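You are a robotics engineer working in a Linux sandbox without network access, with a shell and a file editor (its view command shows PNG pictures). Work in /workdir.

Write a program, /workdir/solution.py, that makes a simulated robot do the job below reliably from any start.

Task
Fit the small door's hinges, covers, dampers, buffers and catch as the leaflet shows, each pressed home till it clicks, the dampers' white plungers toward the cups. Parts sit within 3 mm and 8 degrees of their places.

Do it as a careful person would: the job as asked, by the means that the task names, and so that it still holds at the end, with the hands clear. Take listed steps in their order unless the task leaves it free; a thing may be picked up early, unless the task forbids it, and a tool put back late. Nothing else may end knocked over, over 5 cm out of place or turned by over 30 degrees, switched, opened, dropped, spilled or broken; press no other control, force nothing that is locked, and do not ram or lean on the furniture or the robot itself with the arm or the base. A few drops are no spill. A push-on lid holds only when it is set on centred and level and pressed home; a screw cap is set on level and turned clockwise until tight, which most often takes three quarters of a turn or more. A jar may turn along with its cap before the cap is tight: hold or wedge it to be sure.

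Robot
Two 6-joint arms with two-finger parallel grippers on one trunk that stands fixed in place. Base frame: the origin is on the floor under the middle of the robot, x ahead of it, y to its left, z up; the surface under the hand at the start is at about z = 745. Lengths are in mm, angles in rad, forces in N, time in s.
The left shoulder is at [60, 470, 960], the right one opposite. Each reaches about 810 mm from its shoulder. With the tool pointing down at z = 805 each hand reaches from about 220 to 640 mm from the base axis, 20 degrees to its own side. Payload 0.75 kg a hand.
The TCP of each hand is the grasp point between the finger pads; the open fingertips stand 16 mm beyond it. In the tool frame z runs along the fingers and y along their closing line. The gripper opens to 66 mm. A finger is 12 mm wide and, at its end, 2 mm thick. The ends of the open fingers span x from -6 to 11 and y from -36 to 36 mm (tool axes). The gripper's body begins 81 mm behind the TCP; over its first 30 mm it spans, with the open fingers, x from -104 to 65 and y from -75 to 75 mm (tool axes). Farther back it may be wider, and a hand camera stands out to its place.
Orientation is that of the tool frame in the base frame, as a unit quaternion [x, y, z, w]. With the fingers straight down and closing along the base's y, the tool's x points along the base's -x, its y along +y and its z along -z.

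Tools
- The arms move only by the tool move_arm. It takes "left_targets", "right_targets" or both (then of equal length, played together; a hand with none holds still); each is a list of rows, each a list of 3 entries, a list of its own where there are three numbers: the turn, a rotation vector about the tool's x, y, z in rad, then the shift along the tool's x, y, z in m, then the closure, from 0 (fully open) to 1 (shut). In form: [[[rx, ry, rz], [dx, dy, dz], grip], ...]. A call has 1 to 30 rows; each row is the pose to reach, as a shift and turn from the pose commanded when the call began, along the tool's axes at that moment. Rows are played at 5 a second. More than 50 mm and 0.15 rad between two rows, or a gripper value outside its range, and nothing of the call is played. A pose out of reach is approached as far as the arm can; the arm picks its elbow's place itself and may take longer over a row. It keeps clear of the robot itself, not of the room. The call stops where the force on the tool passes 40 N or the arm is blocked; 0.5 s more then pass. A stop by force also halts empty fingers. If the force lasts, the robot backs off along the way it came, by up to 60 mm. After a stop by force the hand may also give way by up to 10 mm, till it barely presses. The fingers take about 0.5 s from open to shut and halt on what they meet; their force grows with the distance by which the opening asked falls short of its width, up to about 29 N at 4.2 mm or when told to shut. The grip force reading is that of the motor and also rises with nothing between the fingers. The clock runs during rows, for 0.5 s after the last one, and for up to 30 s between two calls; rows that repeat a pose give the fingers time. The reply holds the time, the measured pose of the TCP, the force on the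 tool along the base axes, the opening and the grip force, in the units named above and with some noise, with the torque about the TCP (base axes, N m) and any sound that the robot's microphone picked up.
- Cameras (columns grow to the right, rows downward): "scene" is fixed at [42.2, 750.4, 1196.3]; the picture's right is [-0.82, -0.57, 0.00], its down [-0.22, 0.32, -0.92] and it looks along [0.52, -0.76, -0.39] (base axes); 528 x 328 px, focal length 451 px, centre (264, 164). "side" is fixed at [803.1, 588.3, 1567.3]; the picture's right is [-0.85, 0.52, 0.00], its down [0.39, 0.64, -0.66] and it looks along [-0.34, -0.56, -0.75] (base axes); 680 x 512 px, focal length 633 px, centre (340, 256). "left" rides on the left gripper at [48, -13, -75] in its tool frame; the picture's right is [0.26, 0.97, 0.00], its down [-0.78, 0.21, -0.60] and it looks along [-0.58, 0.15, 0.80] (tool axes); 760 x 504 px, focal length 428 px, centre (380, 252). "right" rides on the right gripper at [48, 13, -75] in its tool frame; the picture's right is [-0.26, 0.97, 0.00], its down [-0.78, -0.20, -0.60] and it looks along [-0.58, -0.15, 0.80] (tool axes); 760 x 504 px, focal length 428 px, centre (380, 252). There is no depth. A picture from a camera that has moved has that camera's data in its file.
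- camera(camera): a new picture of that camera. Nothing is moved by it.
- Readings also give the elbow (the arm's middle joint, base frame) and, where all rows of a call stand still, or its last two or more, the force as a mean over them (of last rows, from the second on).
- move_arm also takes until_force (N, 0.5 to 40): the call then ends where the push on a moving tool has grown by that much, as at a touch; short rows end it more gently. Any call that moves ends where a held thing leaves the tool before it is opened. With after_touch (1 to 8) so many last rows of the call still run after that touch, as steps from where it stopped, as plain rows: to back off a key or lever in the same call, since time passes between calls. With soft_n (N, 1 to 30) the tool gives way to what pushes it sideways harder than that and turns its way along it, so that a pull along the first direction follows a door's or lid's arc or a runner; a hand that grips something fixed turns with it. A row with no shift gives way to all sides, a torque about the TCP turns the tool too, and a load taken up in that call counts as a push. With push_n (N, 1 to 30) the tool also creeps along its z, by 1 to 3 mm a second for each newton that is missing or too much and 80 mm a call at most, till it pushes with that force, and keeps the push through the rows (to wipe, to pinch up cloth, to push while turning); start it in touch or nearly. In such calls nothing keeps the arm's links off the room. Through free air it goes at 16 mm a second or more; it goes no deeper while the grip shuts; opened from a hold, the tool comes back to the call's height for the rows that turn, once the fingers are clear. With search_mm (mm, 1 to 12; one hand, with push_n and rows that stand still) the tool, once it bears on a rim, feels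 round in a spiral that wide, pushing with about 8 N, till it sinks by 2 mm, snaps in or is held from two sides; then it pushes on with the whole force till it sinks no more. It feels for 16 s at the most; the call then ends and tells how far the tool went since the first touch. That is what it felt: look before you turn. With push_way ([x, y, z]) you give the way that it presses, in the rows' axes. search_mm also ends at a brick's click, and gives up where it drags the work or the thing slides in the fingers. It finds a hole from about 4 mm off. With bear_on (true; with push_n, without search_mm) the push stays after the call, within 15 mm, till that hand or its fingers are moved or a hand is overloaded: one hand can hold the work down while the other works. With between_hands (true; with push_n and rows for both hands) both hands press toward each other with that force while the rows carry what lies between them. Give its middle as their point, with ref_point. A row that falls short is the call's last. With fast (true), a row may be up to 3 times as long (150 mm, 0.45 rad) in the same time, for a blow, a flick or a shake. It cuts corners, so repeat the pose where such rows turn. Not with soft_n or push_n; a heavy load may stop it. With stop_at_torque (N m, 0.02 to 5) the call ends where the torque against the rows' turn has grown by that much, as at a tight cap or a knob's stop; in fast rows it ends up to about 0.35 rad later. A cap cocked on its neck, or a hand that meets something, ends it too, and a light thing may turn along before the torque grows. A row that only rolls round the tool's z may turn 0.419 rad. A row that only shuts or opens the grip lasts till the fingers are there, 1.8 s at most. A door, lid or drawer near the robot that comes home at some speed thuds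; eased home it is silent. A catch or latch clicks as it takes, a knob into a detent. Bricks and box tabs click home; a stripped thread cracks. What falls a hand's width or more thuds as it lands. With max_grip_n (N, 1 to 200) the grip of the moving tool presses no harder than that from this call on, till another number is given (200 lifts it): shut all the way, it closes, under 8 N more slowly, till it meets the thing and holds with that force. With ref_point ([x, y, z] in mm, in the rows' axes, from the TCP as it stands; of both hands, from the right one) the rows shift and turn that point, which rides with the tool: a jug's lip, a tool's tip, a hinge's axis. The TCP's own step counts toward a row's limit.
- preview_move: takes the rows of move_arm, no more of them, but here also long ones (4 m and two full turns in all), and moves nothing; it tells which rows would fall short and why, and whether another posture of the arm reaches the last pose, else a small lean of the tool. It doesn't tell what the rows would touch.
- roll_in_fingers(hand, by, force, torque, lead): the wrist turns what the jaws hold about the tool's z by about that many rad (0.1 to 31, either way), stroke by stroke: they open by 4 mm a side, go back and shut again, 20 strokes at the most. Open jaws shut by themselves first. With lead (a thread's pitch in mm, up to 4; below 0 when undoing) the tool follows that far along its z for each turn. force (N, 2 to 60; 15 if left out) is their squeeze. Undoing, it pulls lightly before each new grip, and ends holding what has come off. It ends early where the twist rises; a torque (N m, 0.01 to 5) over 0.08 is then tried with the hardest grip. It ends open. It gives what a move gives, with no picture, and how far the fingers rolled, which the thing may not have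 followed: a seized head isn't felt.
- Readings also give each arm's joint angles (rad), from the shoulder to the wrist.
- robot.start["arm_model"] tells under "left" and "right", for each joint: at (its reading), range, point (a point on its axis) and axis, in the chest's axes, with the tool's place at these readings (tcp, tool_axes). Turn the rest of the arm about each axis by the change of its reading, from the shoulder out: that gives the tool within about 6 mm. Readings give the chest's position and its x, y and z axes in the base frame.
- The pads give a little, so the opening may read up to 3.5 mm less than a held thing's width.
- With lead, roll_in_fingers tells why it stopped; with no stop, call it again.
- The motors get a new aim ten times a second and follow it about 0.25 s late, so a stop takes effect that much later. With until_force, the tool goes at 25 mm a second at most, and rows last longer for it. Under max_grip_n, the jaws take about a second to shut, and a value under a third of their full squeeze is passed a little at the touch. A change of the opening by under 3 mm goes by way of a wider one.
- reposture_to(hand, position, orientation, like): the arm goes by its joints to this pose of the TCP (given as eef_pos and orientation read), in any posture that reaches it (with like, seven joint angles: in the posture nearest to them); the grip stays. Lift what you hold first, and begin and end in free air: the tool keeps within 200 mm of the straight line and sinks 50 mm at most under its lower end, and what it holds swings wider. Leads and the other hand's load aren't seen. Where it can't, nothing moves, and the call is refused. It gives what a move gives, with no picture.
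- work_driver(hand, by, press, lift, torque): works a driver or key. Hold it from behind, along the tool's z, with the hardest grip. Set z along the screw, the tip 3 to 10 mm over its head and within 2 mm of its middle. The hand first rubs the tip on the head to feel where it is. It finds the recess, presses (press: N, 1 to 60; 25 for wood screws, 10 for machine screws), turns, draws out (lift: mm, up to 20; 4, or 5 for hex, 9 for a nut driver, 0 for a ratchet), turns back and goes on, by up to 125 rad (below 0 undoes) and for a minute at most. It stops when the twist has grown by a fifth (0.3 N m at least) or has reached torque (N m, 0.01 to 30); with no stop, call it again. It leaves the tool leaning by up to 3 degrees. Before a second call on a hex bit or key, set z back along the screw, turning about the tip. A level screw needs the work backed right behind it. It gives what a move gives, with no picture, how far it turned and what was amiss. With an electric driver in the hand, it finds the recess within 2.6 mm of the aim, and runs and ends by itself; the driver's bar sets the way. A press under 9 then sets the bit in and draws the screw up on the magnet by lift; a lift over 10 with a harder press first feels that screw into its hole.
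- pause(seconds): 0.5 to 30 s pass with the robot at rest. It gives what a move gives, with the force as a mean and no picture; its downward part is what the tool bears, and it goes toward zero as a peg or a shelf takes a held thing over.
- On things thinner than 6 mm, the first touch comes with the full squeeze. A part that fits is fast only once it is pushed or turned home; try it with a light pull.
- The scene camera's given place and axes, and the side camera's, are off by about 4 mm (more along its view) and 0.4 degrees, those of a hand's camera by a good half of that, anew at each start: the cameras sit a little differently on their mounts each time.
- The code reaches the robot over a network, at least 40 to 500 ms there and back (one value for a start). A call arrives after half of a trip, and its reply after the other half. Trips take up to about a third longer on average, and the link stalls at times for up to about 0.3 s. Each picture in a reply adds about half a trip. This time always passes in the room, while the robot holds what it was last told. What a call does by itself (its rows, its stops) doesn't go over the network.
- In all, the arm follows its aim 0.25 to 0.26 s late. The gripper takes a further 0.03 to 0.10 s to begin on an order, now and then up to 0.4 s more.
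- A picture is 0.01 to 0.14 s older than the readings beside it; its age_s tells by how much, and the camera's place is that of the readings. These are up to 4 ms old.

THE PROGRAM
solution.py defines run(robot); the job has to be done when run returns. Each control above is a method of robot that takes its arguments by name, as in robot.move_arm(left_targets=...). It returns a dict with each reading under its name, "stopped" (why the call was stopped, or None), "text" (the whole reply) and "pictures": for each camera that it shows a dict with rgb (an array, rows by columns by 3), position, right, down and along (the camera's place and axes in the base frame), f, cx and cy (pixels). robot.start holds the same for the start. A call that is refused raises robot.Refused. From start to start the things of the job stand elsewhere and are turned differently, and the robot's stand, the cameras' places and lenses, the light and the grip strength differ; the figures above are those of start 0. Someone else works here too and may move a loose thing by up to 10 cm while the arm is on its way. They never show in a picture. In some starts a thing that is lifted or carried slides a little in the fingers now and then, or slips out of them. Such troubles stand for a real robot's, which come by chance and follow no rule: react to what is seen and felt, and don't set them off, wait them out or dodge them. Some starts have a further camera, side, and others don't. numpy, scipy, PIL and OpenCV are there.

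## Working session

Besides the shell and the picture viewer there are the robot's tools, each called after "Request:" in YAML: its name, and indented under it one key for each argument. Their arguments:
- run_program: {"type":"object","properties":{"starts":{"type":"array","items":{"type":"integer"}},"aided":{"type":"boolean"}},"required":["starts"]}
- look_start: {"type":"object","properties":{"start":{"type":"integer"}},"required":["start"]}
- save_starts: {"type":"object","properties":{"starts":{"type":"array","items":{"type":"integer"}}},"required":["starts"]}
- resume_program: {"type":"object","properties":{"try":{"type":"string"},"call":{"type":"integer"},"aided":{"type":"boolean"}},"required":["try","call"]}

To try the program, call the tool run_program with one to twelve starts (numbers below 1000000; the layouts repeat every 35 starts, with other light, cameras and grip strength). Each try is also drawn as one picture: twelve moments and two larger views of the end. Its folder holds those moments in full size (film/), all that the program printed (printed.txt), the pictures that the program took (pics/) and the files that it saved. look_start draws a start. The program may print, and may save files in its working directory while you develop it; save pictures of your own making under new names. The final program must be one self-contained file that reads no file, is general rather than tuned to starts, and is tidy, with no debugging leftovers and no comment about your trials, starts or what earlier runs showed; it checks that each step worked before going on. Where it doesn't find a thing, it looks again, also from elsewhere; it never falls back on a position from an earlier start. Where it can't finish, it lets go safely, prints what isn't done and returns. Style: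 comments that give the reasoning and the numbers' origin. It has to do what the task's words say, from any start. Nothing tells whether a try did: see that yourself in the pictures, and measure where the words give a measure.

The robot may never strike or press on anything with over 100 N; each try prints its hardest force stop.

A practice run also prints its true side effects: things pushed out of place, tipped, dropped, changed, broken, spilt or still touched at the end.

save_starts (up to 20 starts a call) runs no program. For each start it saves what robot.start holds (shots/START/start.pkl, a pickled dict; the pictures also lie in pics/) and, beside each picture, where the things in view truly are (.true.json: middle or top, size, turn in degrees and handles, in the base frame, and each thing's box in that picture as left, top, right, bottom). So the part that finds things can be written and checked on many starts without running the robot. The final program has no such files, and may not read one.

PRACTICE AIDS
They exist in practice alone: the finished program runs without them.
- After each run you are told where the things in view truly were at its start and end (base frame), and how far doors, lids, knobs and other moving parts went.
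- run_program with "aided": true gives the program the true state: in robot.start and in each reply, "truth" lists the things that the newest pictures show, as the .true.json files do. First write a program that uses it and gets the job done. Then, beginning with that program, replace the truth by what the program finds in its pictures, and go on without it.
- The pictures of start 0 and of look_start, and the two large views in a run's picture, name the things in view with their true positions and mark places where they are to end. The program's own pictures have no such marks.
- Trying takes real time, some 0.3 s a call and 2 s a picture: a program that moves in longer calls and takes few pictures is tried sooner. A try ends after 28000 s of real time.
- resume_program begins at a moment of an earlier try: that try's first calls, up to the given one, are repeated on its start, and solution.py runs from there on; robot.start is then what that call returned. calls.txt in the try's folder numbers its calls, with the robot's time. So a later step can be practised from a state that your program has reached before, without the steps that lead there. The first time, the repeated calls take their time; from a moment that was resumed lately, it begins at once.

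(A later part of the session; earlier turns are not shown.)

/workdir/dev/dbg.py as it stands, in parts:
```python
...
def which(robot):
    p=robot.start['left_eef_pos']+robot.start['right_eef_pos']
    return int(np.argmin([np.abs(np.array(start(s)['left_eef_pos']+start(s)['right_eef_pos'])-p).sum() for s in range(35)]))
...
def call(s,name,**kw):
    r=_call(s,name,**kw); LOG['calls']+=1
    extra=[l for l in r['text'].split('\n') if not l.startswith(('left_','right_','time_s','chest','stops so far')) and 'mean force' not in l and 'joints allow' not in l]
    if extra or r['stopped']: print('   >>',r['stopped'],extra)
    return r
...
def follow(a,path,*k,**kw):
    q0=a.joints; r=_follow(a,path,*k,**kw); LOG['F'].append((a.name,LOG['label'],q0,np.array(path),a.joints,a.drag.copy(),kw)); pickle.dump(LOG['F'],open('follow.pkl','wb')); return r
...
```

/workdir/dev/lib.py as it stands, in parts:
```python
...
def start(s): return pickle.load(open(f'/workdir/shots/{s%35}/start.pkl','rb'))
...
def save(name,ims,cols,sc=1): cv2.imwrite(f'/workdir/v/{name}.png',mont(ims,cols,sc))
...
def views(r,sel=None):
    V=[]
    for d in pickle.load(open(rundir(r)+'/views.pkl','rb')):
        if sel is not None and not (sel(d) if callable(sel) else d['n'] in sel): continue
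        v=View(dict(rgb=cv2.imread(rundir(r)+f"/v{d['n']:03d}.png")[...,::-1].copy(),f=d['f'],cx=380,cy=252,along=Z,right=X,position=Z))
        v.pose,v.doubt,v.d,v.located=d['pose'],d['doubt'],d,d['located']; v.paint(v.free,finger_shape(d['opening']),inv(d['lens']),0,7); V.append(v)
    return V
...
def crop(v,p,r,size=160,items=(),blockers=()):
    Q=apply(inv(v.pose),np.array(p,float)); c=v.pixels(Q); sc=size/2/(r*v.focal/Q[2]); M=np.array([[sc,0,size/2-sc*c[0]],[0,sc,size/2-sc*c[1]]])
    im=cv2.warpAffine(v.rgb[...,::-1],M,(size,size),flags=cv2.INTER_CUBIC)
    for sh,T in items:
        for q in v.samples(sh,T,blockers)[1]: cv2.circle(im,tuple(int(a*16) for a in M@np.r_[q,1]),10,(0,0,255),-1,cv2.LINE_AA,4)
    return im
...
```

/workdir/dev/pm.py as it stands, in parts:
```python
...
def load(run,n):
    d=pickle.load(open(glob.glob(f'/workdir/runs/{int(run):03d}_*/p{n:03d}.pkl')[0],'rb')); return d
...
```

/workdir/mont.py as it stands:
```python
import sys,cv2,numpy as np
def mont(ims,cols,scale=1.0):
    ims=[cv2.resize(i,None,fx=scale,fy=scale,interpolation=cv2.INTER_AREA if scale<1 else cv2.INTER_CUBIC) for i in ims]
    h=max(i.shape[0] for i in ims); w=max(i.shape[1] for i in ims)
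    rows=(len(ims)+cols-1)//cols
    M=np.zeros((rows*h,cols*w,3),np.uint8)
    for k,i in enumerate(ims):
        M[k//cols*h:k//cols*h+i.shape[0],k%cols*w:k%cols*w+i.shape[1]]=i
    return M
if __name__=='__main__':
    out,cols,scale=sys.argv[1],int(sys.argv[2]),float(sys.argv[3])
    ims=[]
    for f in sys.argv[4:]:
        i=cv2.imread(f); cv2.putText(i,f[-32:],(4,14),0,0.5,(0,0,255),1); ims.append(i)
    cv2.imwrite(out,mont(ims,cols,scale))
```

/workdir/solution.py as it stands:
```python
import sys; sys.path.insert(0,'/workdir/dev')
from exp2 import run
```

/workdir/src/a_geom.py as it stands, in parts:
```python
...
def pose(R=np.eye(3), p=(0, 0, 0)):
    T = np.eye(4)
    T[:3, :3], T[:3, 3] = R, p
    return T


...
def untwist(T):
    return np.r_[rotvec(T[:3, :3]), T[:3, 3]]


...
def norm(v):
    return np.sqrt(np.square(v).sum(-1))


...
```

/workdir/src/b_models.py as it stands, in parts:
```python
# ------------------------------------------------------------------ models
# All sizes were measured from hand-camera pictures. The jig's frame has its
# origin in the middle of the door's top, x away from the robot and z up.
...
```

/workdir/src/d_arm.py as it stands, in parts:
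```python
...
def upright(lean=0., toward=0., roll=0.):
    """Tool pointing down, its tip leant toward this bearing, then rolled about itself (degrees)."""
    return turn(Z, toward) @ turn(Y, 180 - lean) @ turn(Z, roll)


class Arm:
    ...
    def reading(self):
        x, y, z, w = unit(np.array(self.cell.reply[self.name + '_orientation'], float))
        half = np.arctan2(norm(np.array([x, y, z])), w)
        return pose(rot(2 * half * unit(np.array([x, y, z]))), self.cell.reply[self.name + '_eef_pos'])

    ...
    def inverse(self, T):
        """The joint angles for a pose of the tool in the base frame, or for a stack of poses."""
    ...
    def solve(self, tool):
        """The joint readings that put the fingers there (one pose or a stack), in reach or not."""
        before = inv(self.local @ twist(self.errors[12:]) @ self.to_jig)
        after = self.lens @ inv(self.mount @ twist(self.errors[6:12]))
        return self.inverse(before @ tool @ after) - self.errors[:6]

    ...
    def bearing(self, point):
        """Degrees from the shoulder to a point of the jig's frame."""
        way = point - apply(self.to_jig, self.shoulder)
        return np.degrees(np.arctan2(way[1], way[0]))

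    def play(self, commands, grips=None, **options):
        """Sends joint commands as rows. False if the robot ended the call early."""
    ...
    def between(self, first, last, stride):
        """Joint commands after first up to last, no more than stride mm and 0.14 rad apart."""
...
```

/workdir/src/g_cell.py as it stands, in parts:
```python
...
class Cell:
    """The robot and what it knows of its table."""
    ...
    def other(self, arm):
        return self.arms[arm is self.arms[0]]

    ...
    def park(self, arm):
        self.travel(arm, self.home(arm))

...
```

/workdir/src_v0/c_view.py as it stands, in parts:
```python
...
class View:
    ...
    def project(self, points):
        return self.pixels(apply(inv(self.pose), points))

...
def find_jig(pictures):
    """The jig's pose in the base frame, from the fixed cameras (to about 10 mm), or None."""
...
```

```bash
cd /workdir; ls runs/009_start7/h*.png runs/009_start29/h*.png | tr '\n' ' '; python3 mont.py v/a.png 2 0.9 $(ls runs/009_start7/h*.png | sed -n '2p;4p;6p;8p;9p;10p') $(ls runs/009_start29/h*.png | sed -n '3p;7p')
```

```text
runs/009_start29/h018.png runs/009_start29/h020.png runs/009_start29/h024.png runs/009_start29/h030.png runs/009_start29/h032.png runs/009_start29/h036.png runs/009_start29/h042.png runs/009_start29/h044.png runs/009_start29/h048.png runs/009_start7/h018.png runs/009_start7/h020.png runs/009_start7/h024.png runs/009_start7/h030.png runs/009_start7/h032.png runs/009_start7/h036.png runs/009_start7/h042.png runs/009_start7/h044.png runs/009_start7/h048.png runs/009_start7/h054.png runs/009_start7/h056.png runs/009_start7/h060.png 
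```

View /workdir/v/a.png

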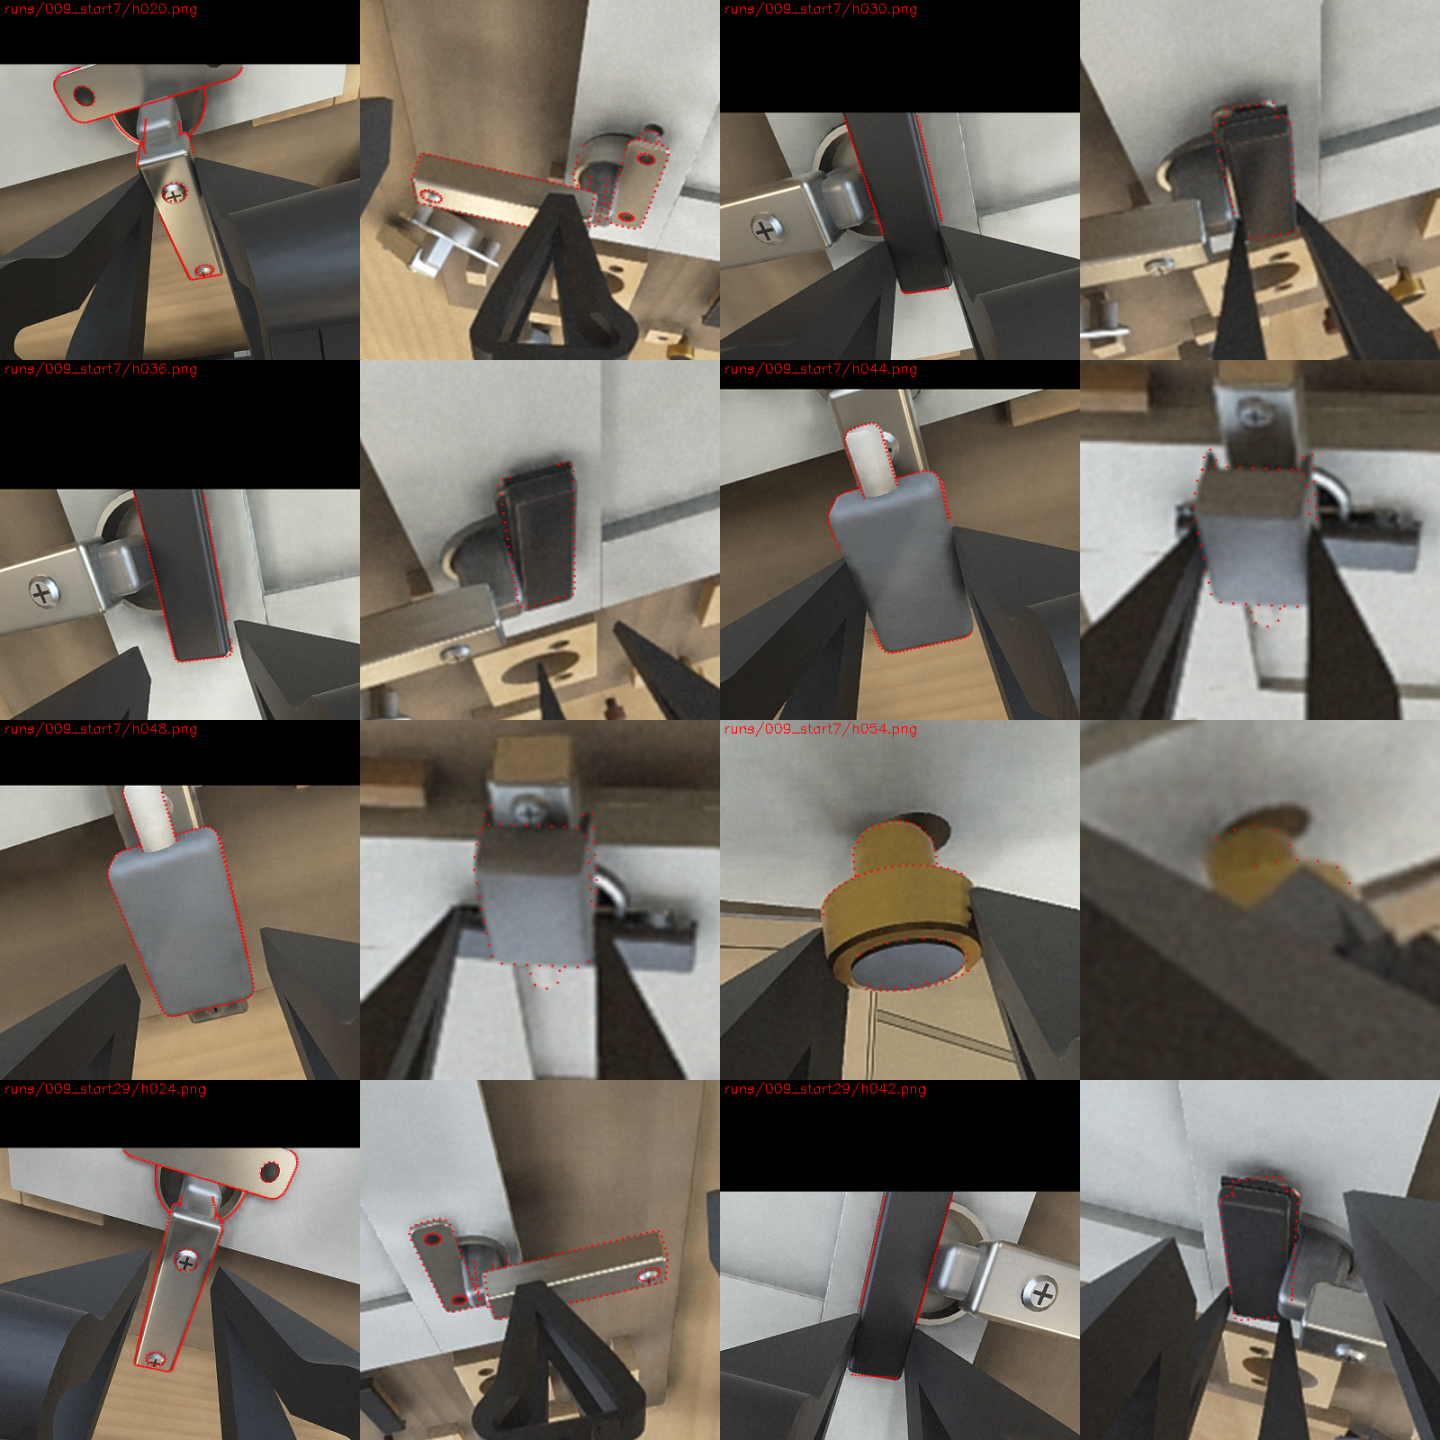

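```bash
cd /workdir/dev; cat > t.py <<'E'
from lib import *
ims=[]
for r,ns in (((9,7),(26,27,28,29,31,33,37,43,45)),((9,29),(38,39,40,41,43,49))):
    for v in views(r,ns):
        C=[T for k,T in v.d['parts'] if k=='cover']; 
        C=min(C,key=lambda T:norm(v.project(T[:3,3])-[380,170])+norm(v.pose[:3,3]-T[:3,3]))
        im=crop(v,C[:3,3],40,360); im=(255*(im/255.)**.55).astype('u1'); cv2.putText(im,str(v.d['n']),(4,22),0,.8,(0,0,255),2); ims.append(im)
save('a',ims,4)
E
OMP_NUM_THREADS=1 python3 t.py
```

```text
(no output)
```

View /workdir/v/a.png

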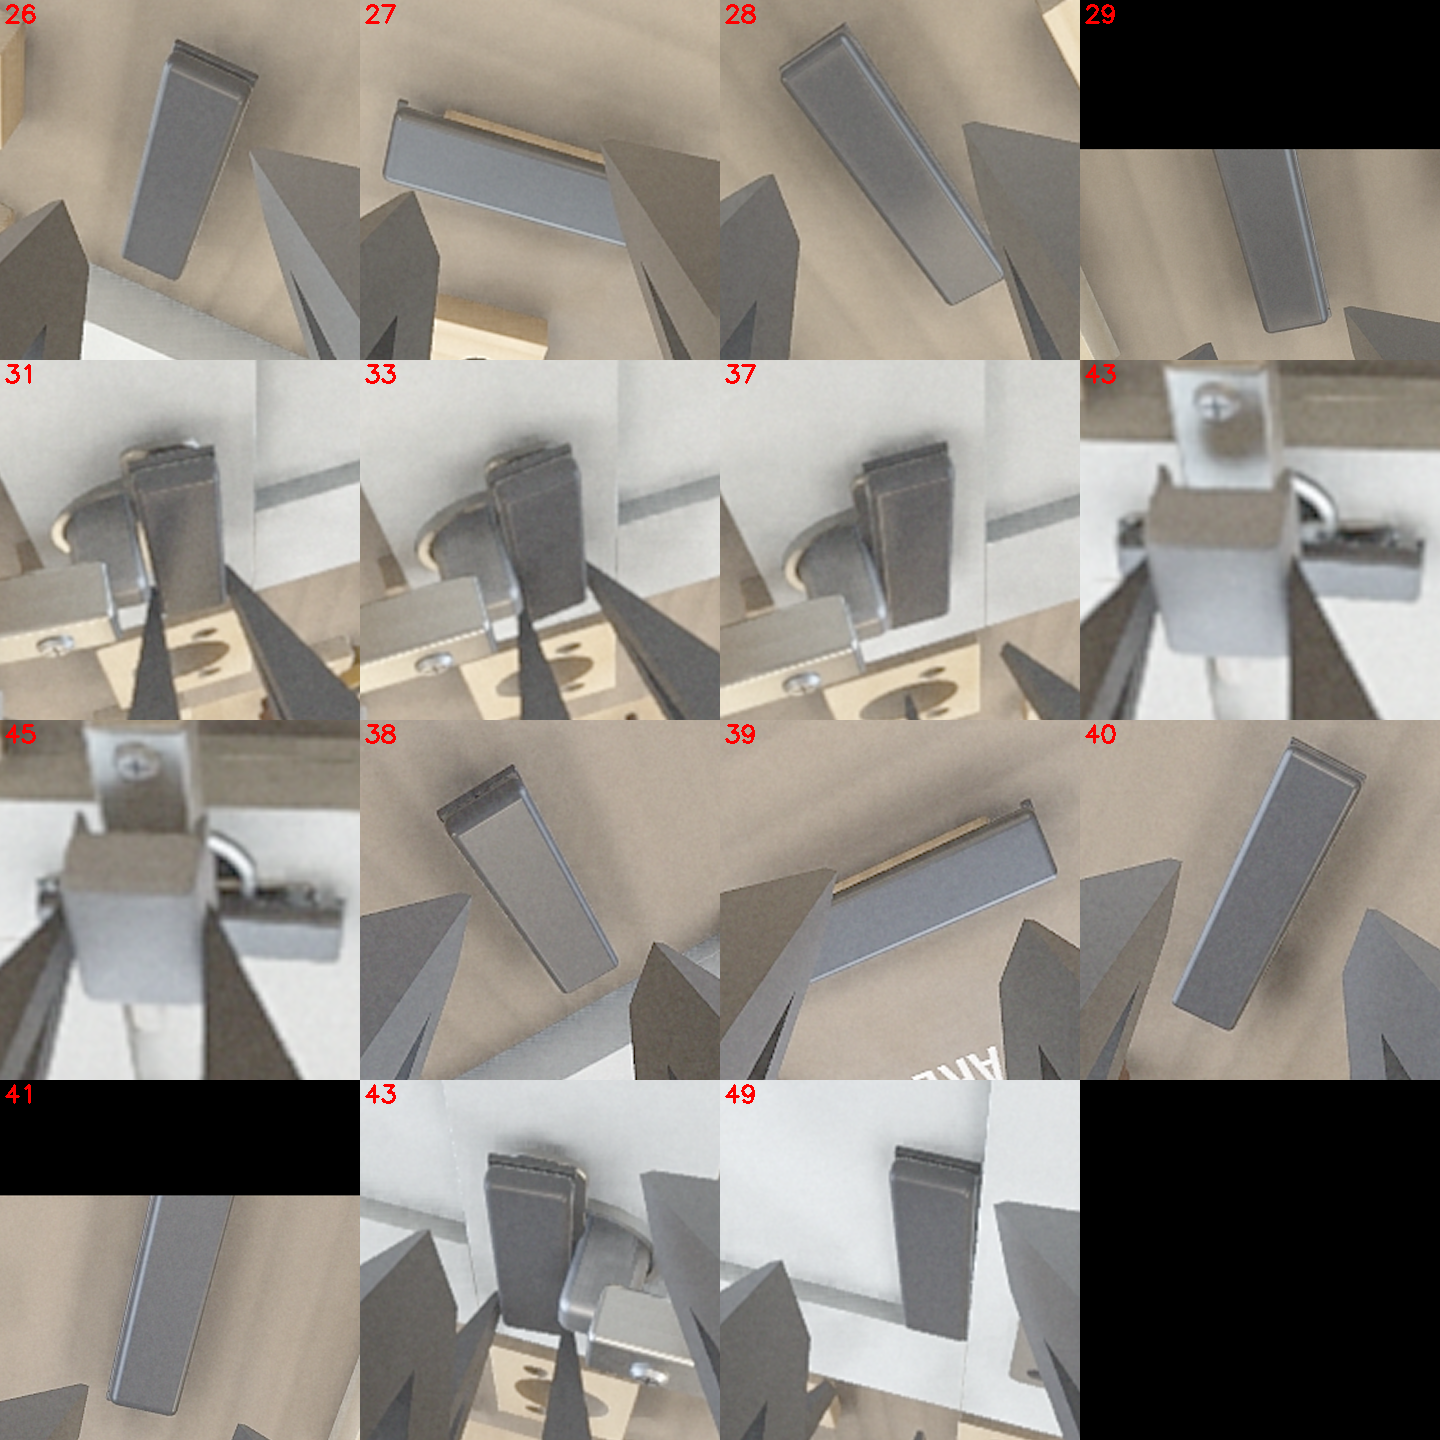

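```bash
cd /workdir/dev; cat > t.py <<'E'
import pickle,numpy as np
np.set_printoptions(precision=1,suppress=True,linewidth=200,formatter={'float':lambda x:'%6.1f'%x})
F=pickle.load(open('../runs/009_start7/follow.pkl','rb'))
for h,l,q0,path,q1,drag,kw in F[18:56]:
    print(h[0],l[:9].ljust(9),len(path),'want',((path[-1]-q0)*1000).clip(-999,999),'err',(q1-path[-1])*1000)
E
python3 t.py; cat ../runs/009_start7/calls.txt | sed -n 25,40p
```

```text
r pick hing 1 want [   0.8    3.2    4.9    4.6  -13.8   -7.7] err [  -0.1   -3.9    1.3    1.8   -1.9   -0.7]
r pick hing 2 want [   1.8   37.8   -9.0   -0.6  -25.5    1.3] err [   1.9   -9.4    5.0   -3.0    1.0    5.8]
r pick hing 1 want [  -1.9    9.4   -5.0    3.0   -1.0   -5.8] err [   0.0    9.5   -8.2    1.6   -2.5   -1.0]
r pick hing 1 want [  -0.0   -9.5    8.2   -1.6    2.5    1.0] err [  -0.8    5.9    1.8    3.7    3.2   -7.4]
r pick hing 1 want [   0.8   -5.9   -1.8   -3.7   -3.2    7.4] err [   0.0   -3.8    0.5   -0.8   -3.9   -6.3]
r pick hing 1 want [  -0.0    3.8   -0.5    0.8    3.9    6.3] err [   0.6   -3.3    3.1   -2.4   -5.1    3.9]
r pick hing 1 want [  -0.6    3.3   -3.1    2.4    5.1   -3.9] err [   0.2   -2.3   -0.2    1.0    9.3    4.2]
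r pick hing 5 want [   1.6   51.8  -12.7    1.6  -45.9   -6.1] err [   0.7    1.0   -2.5    0.7    0.1   -3.2]
r pick hing 1 want [  -0.4    6.9    0.1   -0.3   -5.7    2.9] err [  -2.5   -3.8    5.3   -3.2   -6.6    3.7]
r pick hing 1 want [   2.5    3.8   -5.3    3.2    6.6   -3.7] err [   1.2    2.3   -5.6    0.2    6.0   -0.5]
r pick hing 1 want [  -1.2   -2.3    5.6   -0.2   -6.0    0.5] err [   0.2    1.1    7.9   -2.7   -6.2    3.1]
r pick hing 1 want [  -0.2   -1.1   -7.9    2.7    6.2   -3.1] err [  -0.5    0.4   -2.3    3.7    2.5   -2.2]
r pick hing 1 want [   0.5   -0.4    2.3   -3.7   -2.5    2.2] err [  -0.6    0.1   -1.7   -2.5    4.5   -0.4]
r pick hing 1 want [   0.6   -0.1    1.7    2.5   -4.5    0.4] err [   1.8    0.7    0.2   -0.1   -2.1    0.0]
r pick hing 4 want [  -0.1  -32.3   -3.8   -3.6   36.1    4.4] err [  -0.2   11.5   -7.6    8.5   -1.8   -8.5]
r hover hin 2 want [  -0.2  -41.0   -8.2   -4.8   49.0    6.0] err [  -0.3   -0.8   -0.5   -8.1    3.5    7.2]
r hover hin 1 want [-214.1  303.9 -677.9   39.7  716.1 -999.0] err [  -3.5  -11.2   10.7    7.5   -2.7   -1.1]
l hover hin 1 want [-148.6  949.8 -971.1 -476.8 -242.4  999.0] err [  -3.4    6.2    0.8    7.9    7.9   -3.3]
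r hover hin 3 want [   2.8   35.5    8.9   -6.7  -40.9   -4.4] err [   1.8   -3.0    6.6    1.2   -2.2    0.5]
r hover hin 1 want [  -1.8    3.0   -6.6   -1.2    2.2   -0.5] err [  -0.1    7.4  -19.3    2.4   12.1    1.4]
r hover hin 1 want [   0.1   -7.4   19.3   -2.4  -12.1   -1.4] err [  -0.3    1.7   14.9   -0.1  -16.6   -2.4]
r hover hin 1 want [   0.3   -1.7  -14.9    0.1   16.6    2.4] err [   1.7    1.2   -7.0   -0.3    5.6   -0.5]
r hover hin 1 want [  -1.7   -1.2    7.0    0.3   -5.6    0.5] err [  -0.2    0.9   -3.5   -0.4    2.6   -0.7]
r hover hin 1 want [  -0.4  -29.4   56.7    6.7  -56.1   15.4] err [   0.2    0.2    8.9   -3.4   -2.3    1.7]
r hover hin 1 want [  -0.2   -0.2   -8.9    3.4    2.3   -1.7] err [  -0.6   -0.7    1.4    2.4   -5.9   -0.6]
r hover hin 1 want [   0.6    0.7   -1.4   -2.4    5.9    0.6] err [   0.0   -0.4   -0.9   -0.5    5.7   -0.5]
r hover hin 1 want [  -0.0    0.4    0.9    0.5   -5.7    0.5] err [   0.2   -1.5    1.3    0.3   -1.0   -0.9]
r hover hin 1 want [  -0.2    1.5   -1.3   -0.3    1.0    0.9] err [   0.3    3.3  -15.5    0.6    8.0    4.0]
r hover hin 1 want [  -0.3   -3.3   15.5   -0.6   -8.0   -4.0] err [   0.9   -1.5   13.5   -1.3   -9.2   -0.6]
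r hover hin 1 want [  -7.0   33.6  -70.5   14.1   69.8  -10.6] err [  -0.3   -5.4   -1.0   -1.3    3.5   -3.0]
r hover hin 1 want [   0.3    5.4    1.0    1.3   -3.5    3.0] err [  -1.2   -1.5    3.1    1.4   -1.4   -1.2]
r hover hin 1 want [   1.2    1.5   -3.1   -1.4    1.4    1.2] err [  -0.8   -1.3    0.3   -3.2    2.1   -1.4]
r hover hin 1 want [   0.8    1.3   -0.3    3.2   -2.1    1.4] err [   0.2    2.0   -2.4    1.8    0.2    4.3]
r hover hin 1 want [  -0.2   -2.0    2.4   -1.8   -0.2   -4.3] err [  -0.5    1.4    8.4   -1.2  -10.0   -0.6]
r hover hin 1 want [   0.5   -1.4   -8.4    1.2   10.0    0.6] err [  -0.4    0.0   -3.8    3.1    2.7   -0.3]
r insert hi 5 want [   0.4   10.2    9.4   -2.7  -18.5   -1.8] err [   0.4   -4.0    2.4   -2.6   -0.3    2.2]
r insert hi 4 want [  -0.4   11.0    0.9    2.8   -9.8   -3.5] err [  -0.5    2.0   -4.1   -0.3    3.4    1.1]
r insert hi 2 want [   0.6    1.0    5.4    0.4   -7.6   -1.6] err [  -1.0   -1.2   -2.2   -0.4    4.7    0.9]
25 39.4 s move_arm
26 39.6 s camera
27 51.0 s move_arm
28 51.2 s camera
29 55.4 s move_arm
30 55.6 s camera
31 60.4 s move_arm
32 61.5 s move_arm
33 61.6 s camera
34 63.9 s move_arm
35 66.2 s move_arm
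36 67.7 s move_arm
37 67.8 s camera
38 69.7 s move_arm
39 71.2 s move_arm
40 72.7 s move_arm
```

```bash
cd /workdir; cat > dev/exp3.py <<'E'
from dbg import *
def run(robot):
    sys.stdout=open('log.txt','w',1); np.set_printoptions(precision=1,suppress=True,linewidth=200,formatter={'float':lambda x:'%6.1f'%x})
    c=Cell(robot,find_jig(robot.start['pictures'])); a=c.arms[1]; c.park(c.arms[0])
    J=lambda:np.delete(c.reply['right_joint angles'],2)
    print(repr(c.reply['right_eef_pos']),repr(c.reply['right_orientation']),repr(c.reply['right_joint angles']))
    T=pose(upright(10,0,0),[-90,-110,70]); a.play(a.between(a.inverse(a.command),a.solve(T),40)); a.play([a.solve(T)]*5)
    q0=a.inverse(a.command); off=a.joints-J(); print('q0',q0*1000,'off',off*1000); R=[]
    def go(d,rows,tag=''):
        a.play([q0+np.array(d)/1000]*rows); R.append((d,rows,a.joints-q0,J()+off-q0,c.reply['time_s']))
        print(tag.ljust(4),'cmd',np.array(d,float),'inv',(a.joints-q0)*1000,'jnt',(J()+off-q0)*1000)
    go(np.zeros(6),5)
    for j in (1,2,4):
        for v in (40,30,20,10,0,-10,-20,-30,-40,0): go(np.eye(6)[j]*v,3)
        go(np.zeros(6),15,'wait')
    for v in (20,15,10,5,0,-5,-10,0): go(np.array([1,0,0,1,0,1])*v,3)
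    for rows in (1,1,1,5,20): go([0,50,0,0,0,0],rows,'r%d'%rows)
    pickle.dump(R,open('R.pkl','wb'))
E
sed -i 's/exp2/exp3/' solution.py
```

```text
(no output)
```

Request:
run_program:
  starts: [7]

```text
start 7: the program ran to its end; ended at 80 s after 50 calls; force stops 0; side effects: none; picture: runs/010_start7/film.png
truly, at the start (base frame, mm): press-in hinge middle [363.0, -96.0, 759.0], turned 2.0 degrees; press-in hinge middle [378.0, -253.0, 767.0], turned -39.0 degrees; cup cover middle [570.0, 225.0, 768.0], turned -90.0 degrees; cup cover middle [570.0, -265.0, 768.0], turned -90.0 degrees; hinge damper middle [384.0, 35.0, 767.0], turned 84.0 degrees; hinge damper middle [440.0, -431.0, 755.0], turned 141.0 degrees; door buffer middle [514.0, 359.0, 754.0], turned 150.0 degrees; door buffer middle [527.0, -444.0, 754.0], turned 65.0 degrees; magnet catch middle [562.0, -359.0, 766.0], turned 14.0 degrees; door jig board middle [520.0, -20.0, 763.0], turned -90.0 degrees; small cabinet door middle [553.0, -20.0, 766.0], turned -90.0 degrees
truly, at the end (base frame, mm): press-in hinge middle [363.0, -96.0, 759.0], turned 2.0 degrees; press-in hinge middle [378.0, -253.0, 767.0], turned -39.0 degrees; cup cover middle [570.0, 225.0, 768.0], turned -90.0 degrees; cup cover middle [570.0, -265.0, 768.0], turned -90.0 degrees; hinge damper middle [384.0, 35.0, 767.0], turned 84.0 degrees; hinge damper middle [440.0, -431.0, 755.0], turned 141.0 degrees; door buffer middle [514.0, 359.0, 754.0], turned 150.0 degrees; door buffer middle [527.0, -444.0, 754.0], turned 65.0 degrees; magnet catch middle [562.0, -359.0, 766.0], turned 14.0 degrees; door jig board middle [520.0, -20.0, 763.0], turned -90.0 degrees; small cabinet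 door middle [553.0, -20.0, 766.0], turned -90.0 degrees; door leaflet middle [794.0, 18.0, 878.0], turned -87.0 degrees
```

```bash
cd /workdir; grep -v "^  look" runs/010_start7/log.txt
```

```text
[267.4, -111.0, 1062.8] [-0.001, 1.0, -0.003, -0.003] [1.047, 0.197, 0.0, 1.306, 0.002, 1.648, 1.044]
q0 [ 758.3  833.0 1151.7 -160.2 1009.7  811.2] off [   0.2  194.9 -195.3   -0.1   -0.4    2.0]
     cmd [   0.0    0.0    0.0    0.0    0.0    0.0] inv [   7.5   -6.1  -12.2   13.0   13.0    5.6] jnt [   7.9   -6.1  -14.0   13.1   14.9    5.8]
     cmd [   0.0   40.0    0.0    0.0    0.0    0.0] inv [   7.4   24.9   -1.5    6.4    1.1    4.2] jnt [   7.9   24.9   -5.0    8.1    3.9    5.8]
     cmd [   0.0   30.0    0.0    0.0    0.0    0.0] inv [   6.7   26.6   -4.1    6.7    7.6    4.8] jnt [   5.9   26.9   -5.0    8.1    8.9    5.8]
     cmd [   0.0   20.0    0.0    0.0    0.0    0.0] inv [   5.4   26.2   -3.8    3.6    7.7    5.0] jnt [   5.9   26.9   -5.0    5.1    8.9    5.8]
     cmd [   0.0   10.0    0.0    0.0    0.0    0.0] inv [   2.5   25.9   -4.8    4.1    8.5    1.7] jnt [   2.9   26.9   -7.0    5.1   10.9    0.8]
     cmd [   0.0    0.0    0.0    0.0    0.0    0.0] inv [   0.9   24.9   -1.8    5.4   -0.8    0.2] jnt [   0.9   24.9   -5.0    6.1    1.9    0.8]
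     cmd [  -0.0  -10.0   -0.0   -0.0   -0.0   -0.0] inv [   0.7   24.3   -1.6    5.5   -0.3   -0.0] jnt [   0.9   24.9   -3.0    6.1    1.9    0.8]
     cmd [  -0.0  -20.0   -0.0   -0.0   -0.0   -0.0] inv [  -1.3   13.8   -2.8    7.9    1.0   -2.0] jnt [  -1.1   12.9   -3.0    8.1    1.9   -1.2]
     cmd [  -0.0  -30.0   -0.0   -0.0   -0.0   -0.0] inv [  -1.6    9.2   -2.4    6.6    3.8   -2.2] jnt [  -1.1    9.9   -3.0    6.1    5.9   -1.2]
     cmd [  -0.0  -40.0   -0.0   -0.0   -0.0   -0.0] inv [  -1.3   -2.8   -4.6    9.0    5.1   -4.0] jnt [  -1.1   -4.1   -3.0    8.1    5.9   -1.2]
     cmd [   0.0    0.0    0.0    0.0    0.0    0.0] inv [   0.1   -2.6   -4.4    5.3    2.1   -0.7] jnt [  -1.1   -4.1   -3.0    8.1    1.9   -1.2]
wait cmd [   0.0    0.0    0.0    0.0    0.0    0.0] inv [  -0.5   -3.5   -0.4    6.9    0.4   -1.7] jnt [  -1.1   -3.1   -1.0    8.1    0.9   -1.2]
     cmd [   0.0    0.0   40.0    0.0    0.0    0.0] inv [  -0.3   -2.2   28.9    9.0    0.8   -4.5] jnt [  -1.1   -3.1   28.0    8.1    0.9   -1.2]
     cmd [   0.0    0.0   30.0    0.0    0.0    0.0] inv [   0.1   -2.1   29.6    7.2    1.6   -3.3] jnt [  -1.1   -3.1   30.0    8.1    1.9   -1.2]
     cmd [   0.0    0.0   20.0    0.0    0.0    0.0] inv [  -0.8   -2.4   25.1    9.0   -0.7   -3.2] jnt [  -1.1   -3.1   25.0    8.1    0.9   -1.2]
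     cmd [   0.0    0.0   10.0    0.0    0.0    0.0] inv [  -0.7   -2.0   13.9    9.4    1.6   -2.2] jnt [  -1.1   -3.1   13.0   10.1    1.9   -1.2]
     cmd [   0.0    0.0    0.0    0.0    0.0    0.0] inv [  -1.6   -3.4    6.9   10.0    1.2   -3.8] jnt [  -1.1   -3.1    4.0   10.1    3.9   -1.2]
     cmd [  -0.0   -0.0  -10.0   -0.0   -0.0   -0.0] inv [  -2.5   -1.8   -9.6   11.1    7.6   -4.6] jnt [  -2.1   -3.1  -10.0   12.1    7.9   -4.2]
     cmd [  -0.0   -0.0  -20.0   -0.0   -0.0   -0.0] inv [  -2.9   -3.1  -13.2   11.5    3.8   -7.2] jnt [  -2.1   -3.1  -17.0   12.1    8.9   -4.2]
     cmd [  -0.0   -0.0  -30.0   -0.0   -0.0   -0.0] inv [  -3.7   -1.6  -27.9   12.1    5.5   -7.3] jnt [  -2.1   -1.1  -28.0   12.1    5.9   -4.2]
     cmd [  -0.0   -0.0  -40.0   -0.0   -0.0   -0.0] inv [  -2.9   -1.6  -45.7   11.1    7.8   -5.3] jnt [  -2.1   -1.1  -47.0   12.1    8.9   -4.2]
     cmd [   0.0    0.0    0.0    0.0    0.0    0.0] inv [  -2.5   -0.7   -6.5   10.7    3.4   -3.9] jnt [  -2.1   -1.1   -8.0   12.1    3.9   -4.2]
wait cmd [   0.0    0.0    0.0    0.0    0.0    0.0] inv [  -3.5    0.5   -6.1   12.6    2.9   -7.6] jnt [  -2.1   -1.1   -5.0   12.1    1.9   -4.2]
     cmd [   0.0    0.0    0.0    0.0   40.0    0.0] inv [  -3.2   -0.7   -3.4   10.1   38.7   -2.5] jnt [  -2.1    0.9   -5.0   10.1   40.9   -1.2]
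     cmd [   0.0    0.0    0.0    0.0   30.0    0.0] inv [  -3.0    0.1   -4.5   10.1   39.1   -2.4] jnt [  -2.1    0.9   -5.0   10.1   38.9   -1.2]
     cmd [   0.0    0.0    0.0    0.0   20.0    0.0] inv [  -3.0    0.6   -3.8    8.3   24.9   -6.5] jnt [  -2.1    0.9   -5.0   10.1   24.9   -6.2]
     cmd [   0.0    0.0    0.0    0.0   10.0    0.0] inv [  -2.6    0.5   -3.3    7.6   13.1   -5.0] jnt [  -2.1    0.9   -3.0   10.1   12.9   -6.2]
     cmd [   0.0    0.0    0.0    0.0    0.0    0.0] inv [  -3.0    1.8   -4.8    9.2    3.2   -7.4] jnt [  -2.1    0.9   -3.0   10.1    1.9   -6.2]
     cmd [  -0.0   -0.0   -0.0   -0.0  -10.0   -0.0] inv [  -2.8    1.5   -1.6    8.6   -8.1   -6.0] jnt [  -2.1    0.9   -1.0   10.1  -10.1   -6.2]
     cmd [  -0.0   -0.0   -0.0   -0.0  -20.0   -0.0] inv [  -3.2    1.3   -0.1    9.8  -16.6   -6.3] jnt [  -2.1    0.9   -0.0   10.1  -17.1   -6.2]
     cmd [  -0.0   -0.0   -0.0   -0.0  -30.0   -0.0] inv [  -3.7    0.9    0.8    9.8  -23.0   -8.3] jnt [  -4.1    0.9   -0.0   10.1  -22.1   -6.2]
     cmd [  -0.0   -0.0   -0.0   -0.0  -40.0   -0.0] inv [  -3.9    0.9    0.9    9.5  -34.3   -7.6] jnt [  -4.1    0.9   -1.0   10.1  -33.1   -6.2]
     cmd [   0.0    0.0    0.0    0.0    0.0    0.0] inv [  -3.5    2.3   -1.4    8.6   -0.5   -3.1] jnt [  -4.1    0.9   -1.0   10.1   -1.1   -3.2]
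wait cmd [   0.0    0.0    0.0    0.0    0.0    0.0] inv [  -3.4    1.8    0.3    8.6   -1.7   -4.9] jnt [  -2.1    0.9   -1.0   10.1   -1.1   -3.2]
     cmd [  20.0    0.0    0.0   20.0    0.0   20.0] inv [  16.6    2.3   -0.5   22.7   -0.2   18.4] jnt [  16.9    2.9   -1.0   24.1    0.9   17.8]
     cmd [  15.0    0.0    0.0   15.0    0.0   15.0] inv [  15.7    3.2   -2.0   26.4    3.2   17.5] jnt [  16.9    2.9   -1.0   26.1    1.9   17.8]
     cmd [  10.0    0.0    0.0   10.0    0.0   10.0] inv [   6.4    2.0   -0.5   27.2    2.5   -4.1] jnt [   7.9    2.9   -1.0   26.1    1.9    0.8]
     cmd [   5.0    0.0    0.0    5.0    0.0    5.0] inv [   2.1    1.0    2.2   22.2   -3.6   -1.6] jnt [   2.9    2.9   -0.0   22.1   -1.1   -1.2]
     cmd [   0.0    0.0    0.0    0.0    0.0    0.0] inv [  -2.1    1.8    0.8    9.9   -0.5   -2.2] jnt [  -2.1    2.9   -0.0   12.1    0.9   -3.2]
     cmd [  -5.0    0.0    0.0   -5.0    0.0   -5.0] inv [  -8.8    0.7    2.3   11.1   -2.0  -11.3] jnt [  -9.1    2.9   -0.0   12.1    0.9  -10.2]
     cmd [ -10.0    0.0    0.0  -10.0    0.0  -10.0] inv [ -10.8    1.4    1.5    0.4   -1.0  -14.4] jnt [ -11.1    2.9   -1.0    1.1    0.9  -13.2]
     cmd [   0.0    0.0    0.0    0.0    0.0    0.0] inv [  -6.1    2.4   -0.1    4.7    1.6  -12.0] jnt [  -6.1    2.9   -1.0    6.1    1.9  -11.2]
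r1   cmd [   0.0   50.0    0.0    0.0    0.0    0.0] inv [  -5.6   39.7   -1.1    5.8    5.5   -7.8] jnt [  -6.1   38.9   -1.0    6.1    5.9   -8.2]
r1   cmd [   0.0   50.0    0.0    0.0    0.0    0.0] inv [  -6.0   41.7   -0.7    7.3    4.4   -8.7] jnt [  -6.1   42.9   -1.0    6.1    5.9   -8.2]
r1   cmd [   0.0   50.0    0.0    0.0    0.0    0.0] inv [  -5.9   42.6   -2.4    7.4    5.2   -8.8] jnt [  -6.1   42.9   -3.0    6.1    5.9   -8.2]
r5   cmd [   0.0   50.0    0.0    0.0    0.0    0.0] inv [  -5.1   42.7   -2.3    5.6    3.7   -7.0] jnt [  -6.1   42.9   -3.0    8.1    5.9   -8.2]
r20  cmd [   0.0   50.0    0.0    0.0    0.0    0.0] inv [  -4.7   45.3   -6.9    5.7    5.7   -6.9] jnt [  -4.1   43.9   -7.0    8.1    5.9   -8.2]
```

```bash
cd /workdir; ls runs/010_start7; cat > dev/exp3.py <<'E'
from dbg import *
def run(robot):
    sys.stdout=open('log.txt','w',1); np.set_printoptions(precision=1,suppress=True,linewidth=200,formatter={'float':lambda x:'%6.2f'%x})
    c=Cell(robot,find_jig(robot.start['pictures'])); a=c.arms[1]; c.park(c.arms[0])
    T=pose(upright(10,45,0),[-90,-110,70]); a.play(a.between(a.inverse(a.command),a.solve(T),40)); a.play([a.solve(T)]*5)
    R=[]
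    def series(tag,rows,n):
        T0=a.reading(); out=[]
        for i in range(n):
            c.call('move_arm',right_targets=rows(i)); e=untwist(inv(T0)@a.reading()); out.append(np.r_[e[3:],e[:3]*1000])
        R.append((tag,np.array(out))); print(tag); print(np.array(out).T)
    row=lambda x=0,y=0,z=0:[[0,0,0],[x/1000,y/1000,z/1000],0]
    series('zero 1 row',lambda i:[row()],14)
    series('zero 10 rows',lambda i:[row()]*10,8)
    series('y .3',lambda i:[row(y=.3)]*2,20)
    series('y 1',lambda i:[row(y=1)]*2,14)
    series('y +-10',lambda i:[row(y=10*(-1)**i)]*3,14)
    series('y there and back',lambda i:[row(y=10),row(),row(),row()],14)
    series('y 1.4',lambda i:[row(y=1.4)]*2,14)
    pickle.dump(R,open('R.pkl','wb'))
E
```

```text
R.pkl
calls.txt
film
film.png
follow.pkl
log.txt
pics
printed.txt
solution.py
v000.png
v001.png
views.pkl
```

Request:
run_program:
  starts: [7]

```text
start 7: the program ran to its end; ended at 133 s after 101 calls; force stops 0; side effects: none; picture: runs/011_start7/film.png
truly, at the start (base frame, mm): press-in hinge middle [363.0, -96.0, 759.0], turned 2.0 degrees; press-in hinge middle [378.0, -253.0, 767.0], turned -39.0 degrees; cup cover middle [570.0, 225.0, 768.0], turned -90.0 degrees; cup cover middle [570.0, -265.0, 768.0], turned -90.0 degrees; hinge damper middle [384.0, 35.0, 767.0], turned 84.0 degrees; hinge damper middle [440.0, -431.0, 755.0], turned 141.0 degrees; door buffer middle [514.0, 359.0, 754.0], turned 150.0 degrees; door buffer middle [527.0, -444.0, 754.0], turned 65.0 degrees; magnet catch middle [562.0, -359.0, 766.0], turned 14.0 degrees; door jig board middle [520.0, -20.0, 763.0], turned -90.0 degrees; small cabinet door middle [553.0, -20.0, 766.0], turned -90.0 degrees
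truly, at the end (base frame, mm): press-in hinge middle [363.0, -96.0, 759.0], turned 2.0 degrees; press-in hinge middle [378.0, -253.0, 767.0], turned -39.0 degrees; cup cover middle [570.0, 225.0, 768.0], turned -90.0 degrees; cup cover middle [570.0, -265.0, 768.0], turned -90.0 degrees; hinge damper middle [384.0, 35.0, 767.0], turned 84.0 degrees; hinge damper middle [440.0, -431.0, 755.0], turned 141.0 degrees; door buffer middle [514.0, 359.0, 754.0], turned 150.0 degrees; door buffer middle [527.0, -444.0, 754.0], turned 65.0 degrees; magnet catch middle [562.0, -359.0, 766.0], turned 14.0 degrees; door jig board middle [520.0, -20.0, 763.0], turned -90.0 degrees; small cabinet door middle [553.0, -20.0, 766.0], turned -90.0 degrees; door leaflet middle [794.0, 18.0, 878.0], turned -87.0 degrees
```

```bash
cd /workdir; grep -v "^  look" runs/011_start7/log.txt
```

```text
zero 1 row
[[  0.13   0.38   0.68   0.85   0.90   0.93   1.05   1.09   1.43   1.47   1.65   1.49   1.67   1.71]
 [ -0.06  -0.13  -0.33  -0.33  -0.32  -0.18  -0.24  -0.24  -0.37  -0.37  -0.36  -0.51  -0.50  -0.50]
 [  0.28   0.43   0.78   0.95   1.15   1.34   1.52   1.72   1.95   2.15   2.32   2.25   2.42   2.61]
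 [ -0.78  -0.78  -0.58  -0.58   0.47   0.47   0.47   0.47   0.47  -0.31  -2.14  -2.14  -2.14  -2.14]
 [  1.83   1.83   1.76   1.76   4.37   4.37   4.37   4.37   4.37   6.21   5.43   5.43   5.43   5.43]
 [  0.07   0.07   1.90   1.90   1.77   1.77   1.77   1.77   1.77   1.83   2.03   2.03   2.03   2.03]]
zero 10 rows
[[  0.41   0.58   0.92   1.07   0.83   0.98   1.09   1.13]
 [  0.15   0.09  -0.04   0.04   0.32   0.39   0.33   0.33]
 [  0.63   1.10   1.34   1.72   1.97   2.35   2.53   2.73]
 [  1.06   1.06   0.28   0.09   0.61   0.61   0.61   0.61]
 [  2.61   2.61   4.44   4.51   2.55   2.55   2.55   2.55]
 [ -0.12  -0.12  -0.06  -1.89  -4.57  -4.57  -4.57  -4.57]]
y .3
[[ -0.02   0.25   0.38   0.59   0.69   0.80   0.95   1.46   1.62   1.71   1.73   1.74   2.02   2.15   2.15   2.17   2.17   2.08   2.00   2.00]
 [ -0.35  -0.41  -0.76  -0.97  -1.04  -1.10  -1.10  -1.29  -1.29  -1.22  -1.21  -0.65  -0.57   0.85   0.85   0.99   0.99   1.06   1.13   1.13]
 [  0.21   0.47   0.75   0.71   0.80   0.98   1.05   1.77   1.84   1.92   2.02   2.11   2.46   2.51   2.51   2.61   2.61   2.53   2.54   2.54]
 [ -0.38  -0.38  -0.38  -0.38  -0.38  -0.38   0.67   0.67   0.67   0.67  -0.11  -0.36  -0.36  -0.36  -0.36  -0.36  -0.36  -0.36  -0.36  -0.36]
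 [  0.13   0.13   0.13   0.13   0.13   0.13   2.74   2.74   2.74   2.74   4.57   4.45   4.45   4.45   4.45   4.45   4.45   4.45   4.45   4.45]
 [ -3.66  -3.66  -3.66  -3.66  -3.66  -3.66  -3.78  -3.78  -3.78  -3.78  -3.72  -6.33  -6.33  -6.33  -6.33  -6.33  -6.33  -6.33  -6.33  -6.33]]
y 1
[[ -0.00  -0.09  -0.50  -0.33  -0.51  -0.43  -0.41  -0.32  -0.49  -0.51  -0.80  -0.63  -0.38  -0.27]
 [  0.85   1.69   3.10   4.45   5.37   5.86   7.27   7.35   9.89  11.03  12.15  13.15  13.23  14.22]
 [  0.09  -0.21   0.05  -0.01   0.32   0.40  -0.04   0.05   0.25   0.33   0.47   0.73   0.88   0.85]
 [ -1.58  -1.58  -1.58  -2.37  -2.37  -2.37  -2.37  -2.37  -2.37  -2.37  -2.37  -2.37  -2.37  -2.37]
 [ -0.66  -0.66  -0.66   1.16   1.16   1.16   1.16   1.16   1.16   1.16   1.16   1.16   1.16   1.16]
 [  2.80   2.80   2.80   2.86   2.86   2.86   2.86   2.86   2.86   2.86   2.86   2.86   2.86   2.86]]
y +-10
[[ -0.44   0.53   0.16   0.76   0.48   0.92   0.61   1.00   0.44   0.94   0.57   1.38   1.96   2.34]
 [ 10.10   1.93   9.98   1.65   9.21   0.81   8.79   1.37   9.07   0.31   8.08   1.03   9.47   0.56]
 [  0.06   0.38   0.15   0.75   0.60   0.73   0.48   0.50   0.41   0.42   0.19   0.53   1.23   1.37]
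 [  1.05   2.88   1.05   2.88   1.05   2.88   0.26   2.88   1.05   2.88   0.26   2.88   1.13   2.09]
 [  2.61   3.40   2.61   3.40   2.61   3.40   4.44   3.40   2.61   3.40   4.44   3.40   7.12   5.23]
 [ -0.12  -0.30  -0.12  -0.30  -0.12  -0.30  -0.05  -0.30  -0.12  -0.30  -0.05  -0.30  -2.00  -0.24]]
y there and back
[[ -0.06  -0.24  -0.49  -0.53  -0.62  -1.03  -1.15  -0.96  -0.87  -0.75  -0.79  -0.95  -0.96  -0.99]
 [  0.99  -0.08   0.69   2.25   2.10   1.73   1.10  -0.31   0.39   1.81   1.95   1.38   1.66   2.09]
 [ -0.21  -0.16  -0.22  -0.24  -0.73  -1.05  -0.61  -0.53  -0.76  -0.70  -0.90  -1.06  -1.06  -1.17]
 [  0.00   0.78   0.78  -1.83   1.83   0.78   0.78   0.78   0.78   0.00   0.00   0.00   0.00   0.00]
 [  0.00  -1.83  -1.83  -0.78   0.78  -1.83  -1.83  -1.83  -1.83   0.00   0.00   0.00   0.00   0.00]
 [  0.00  -0.06  -0.06   0.18  -0.18  -0.06  -0.06  -0.06  -0.06   0.00   0.00   0.00   0.00   0.00]]
y 1.4
[[ -0.25  -0.32  -0.14  -0.31  -0.42  -0.68  -0.47  -0.56  -0.74  -0.95  -0.88  -0.72  -0.69  -0.59]
 [  0.06   0.13   1.48   2.75   4.80   6.14   8.12   8.19   9.53  10.87  12.99  14.41  15.76  16.61]
 [ -0.16  -0.15  -0.20  -0.19  -0.10  -0.17  -0.34  -0.43  -0.10   0.12  -0.03   0.22   0.20   0.06]
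 [  0.00   0.00  -1.83  -1.83  -1.83  -1.83  -1.83  -1.83  -1.83  -1.05  -1.05  -1.05  -1.05  -1.05]
 [  0.00   0.00  -0.78  -0.78  -0.78  -0.78  -0.78  -0.78  -0.78  -2.61  -2.61  -2.61  -2.61  -2.61]
 [  0.00   0.00   0.18   0.18   0.18   0.18   0.18   0.18   0.18   0.12   0.12   0.12   0.12   0.12]]
```

```bash
cd /workdir
cat > dev/exp3.py <<'E'
from dbg import *
from scipy.spatial.transform import Rotation
def run(robot):
    sys.stdout=open('log.txt','w',1)
    c=Cell(robot,find_jig(robot.start['pictures'])); R=[]; rng=np.random.default_rng(which(robot))
    for a in c.arms:
        c.park(c.other(a)); T=a.reading(); T[2,3]+=5
        r=c.call('reposture_to',hand=a.name,position=T[:3,3].tolist(),orientation=Rotation.from_matrix(T[:3,:3]).as_quat().tolist()); print(r['text'][-300:]); a.command=T; print('after',(a.joints-a.inverse(T))*1000)
        for k,(p,lean) in enumerate((((-90,110,70),10),((50,130,60),45),((-150,350,70),0))):
            p=np.array(p)*[1,a.side,1.]; q=a.solve(pose(upright(lean,a.bearing(p),0),p)); a.play(a.between(a.inverse(a.command),q,40)); a.play([q]*3); print(q,(a.joints-q)*1000)
            for i in range(36):
                q0=a.joints; s=rng.choice([-1,0,1],6,p=[.3,.4,.3]); want=s*rng.uniform(3,9,6); n=(1,2,6)[i%3]
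                lead=q0+want/1000+s*a.DRAG*1.1; a.play([lead]*n+[q0+want/1000]); R.append((a.name,k,n,q0,want,(lead-q0)*1000,(a.joints-q0)*1000,c.reply['time_s']))
            pickle.dump(R,open('R.pkl','wb'))
E
```

```text
(no output)
```

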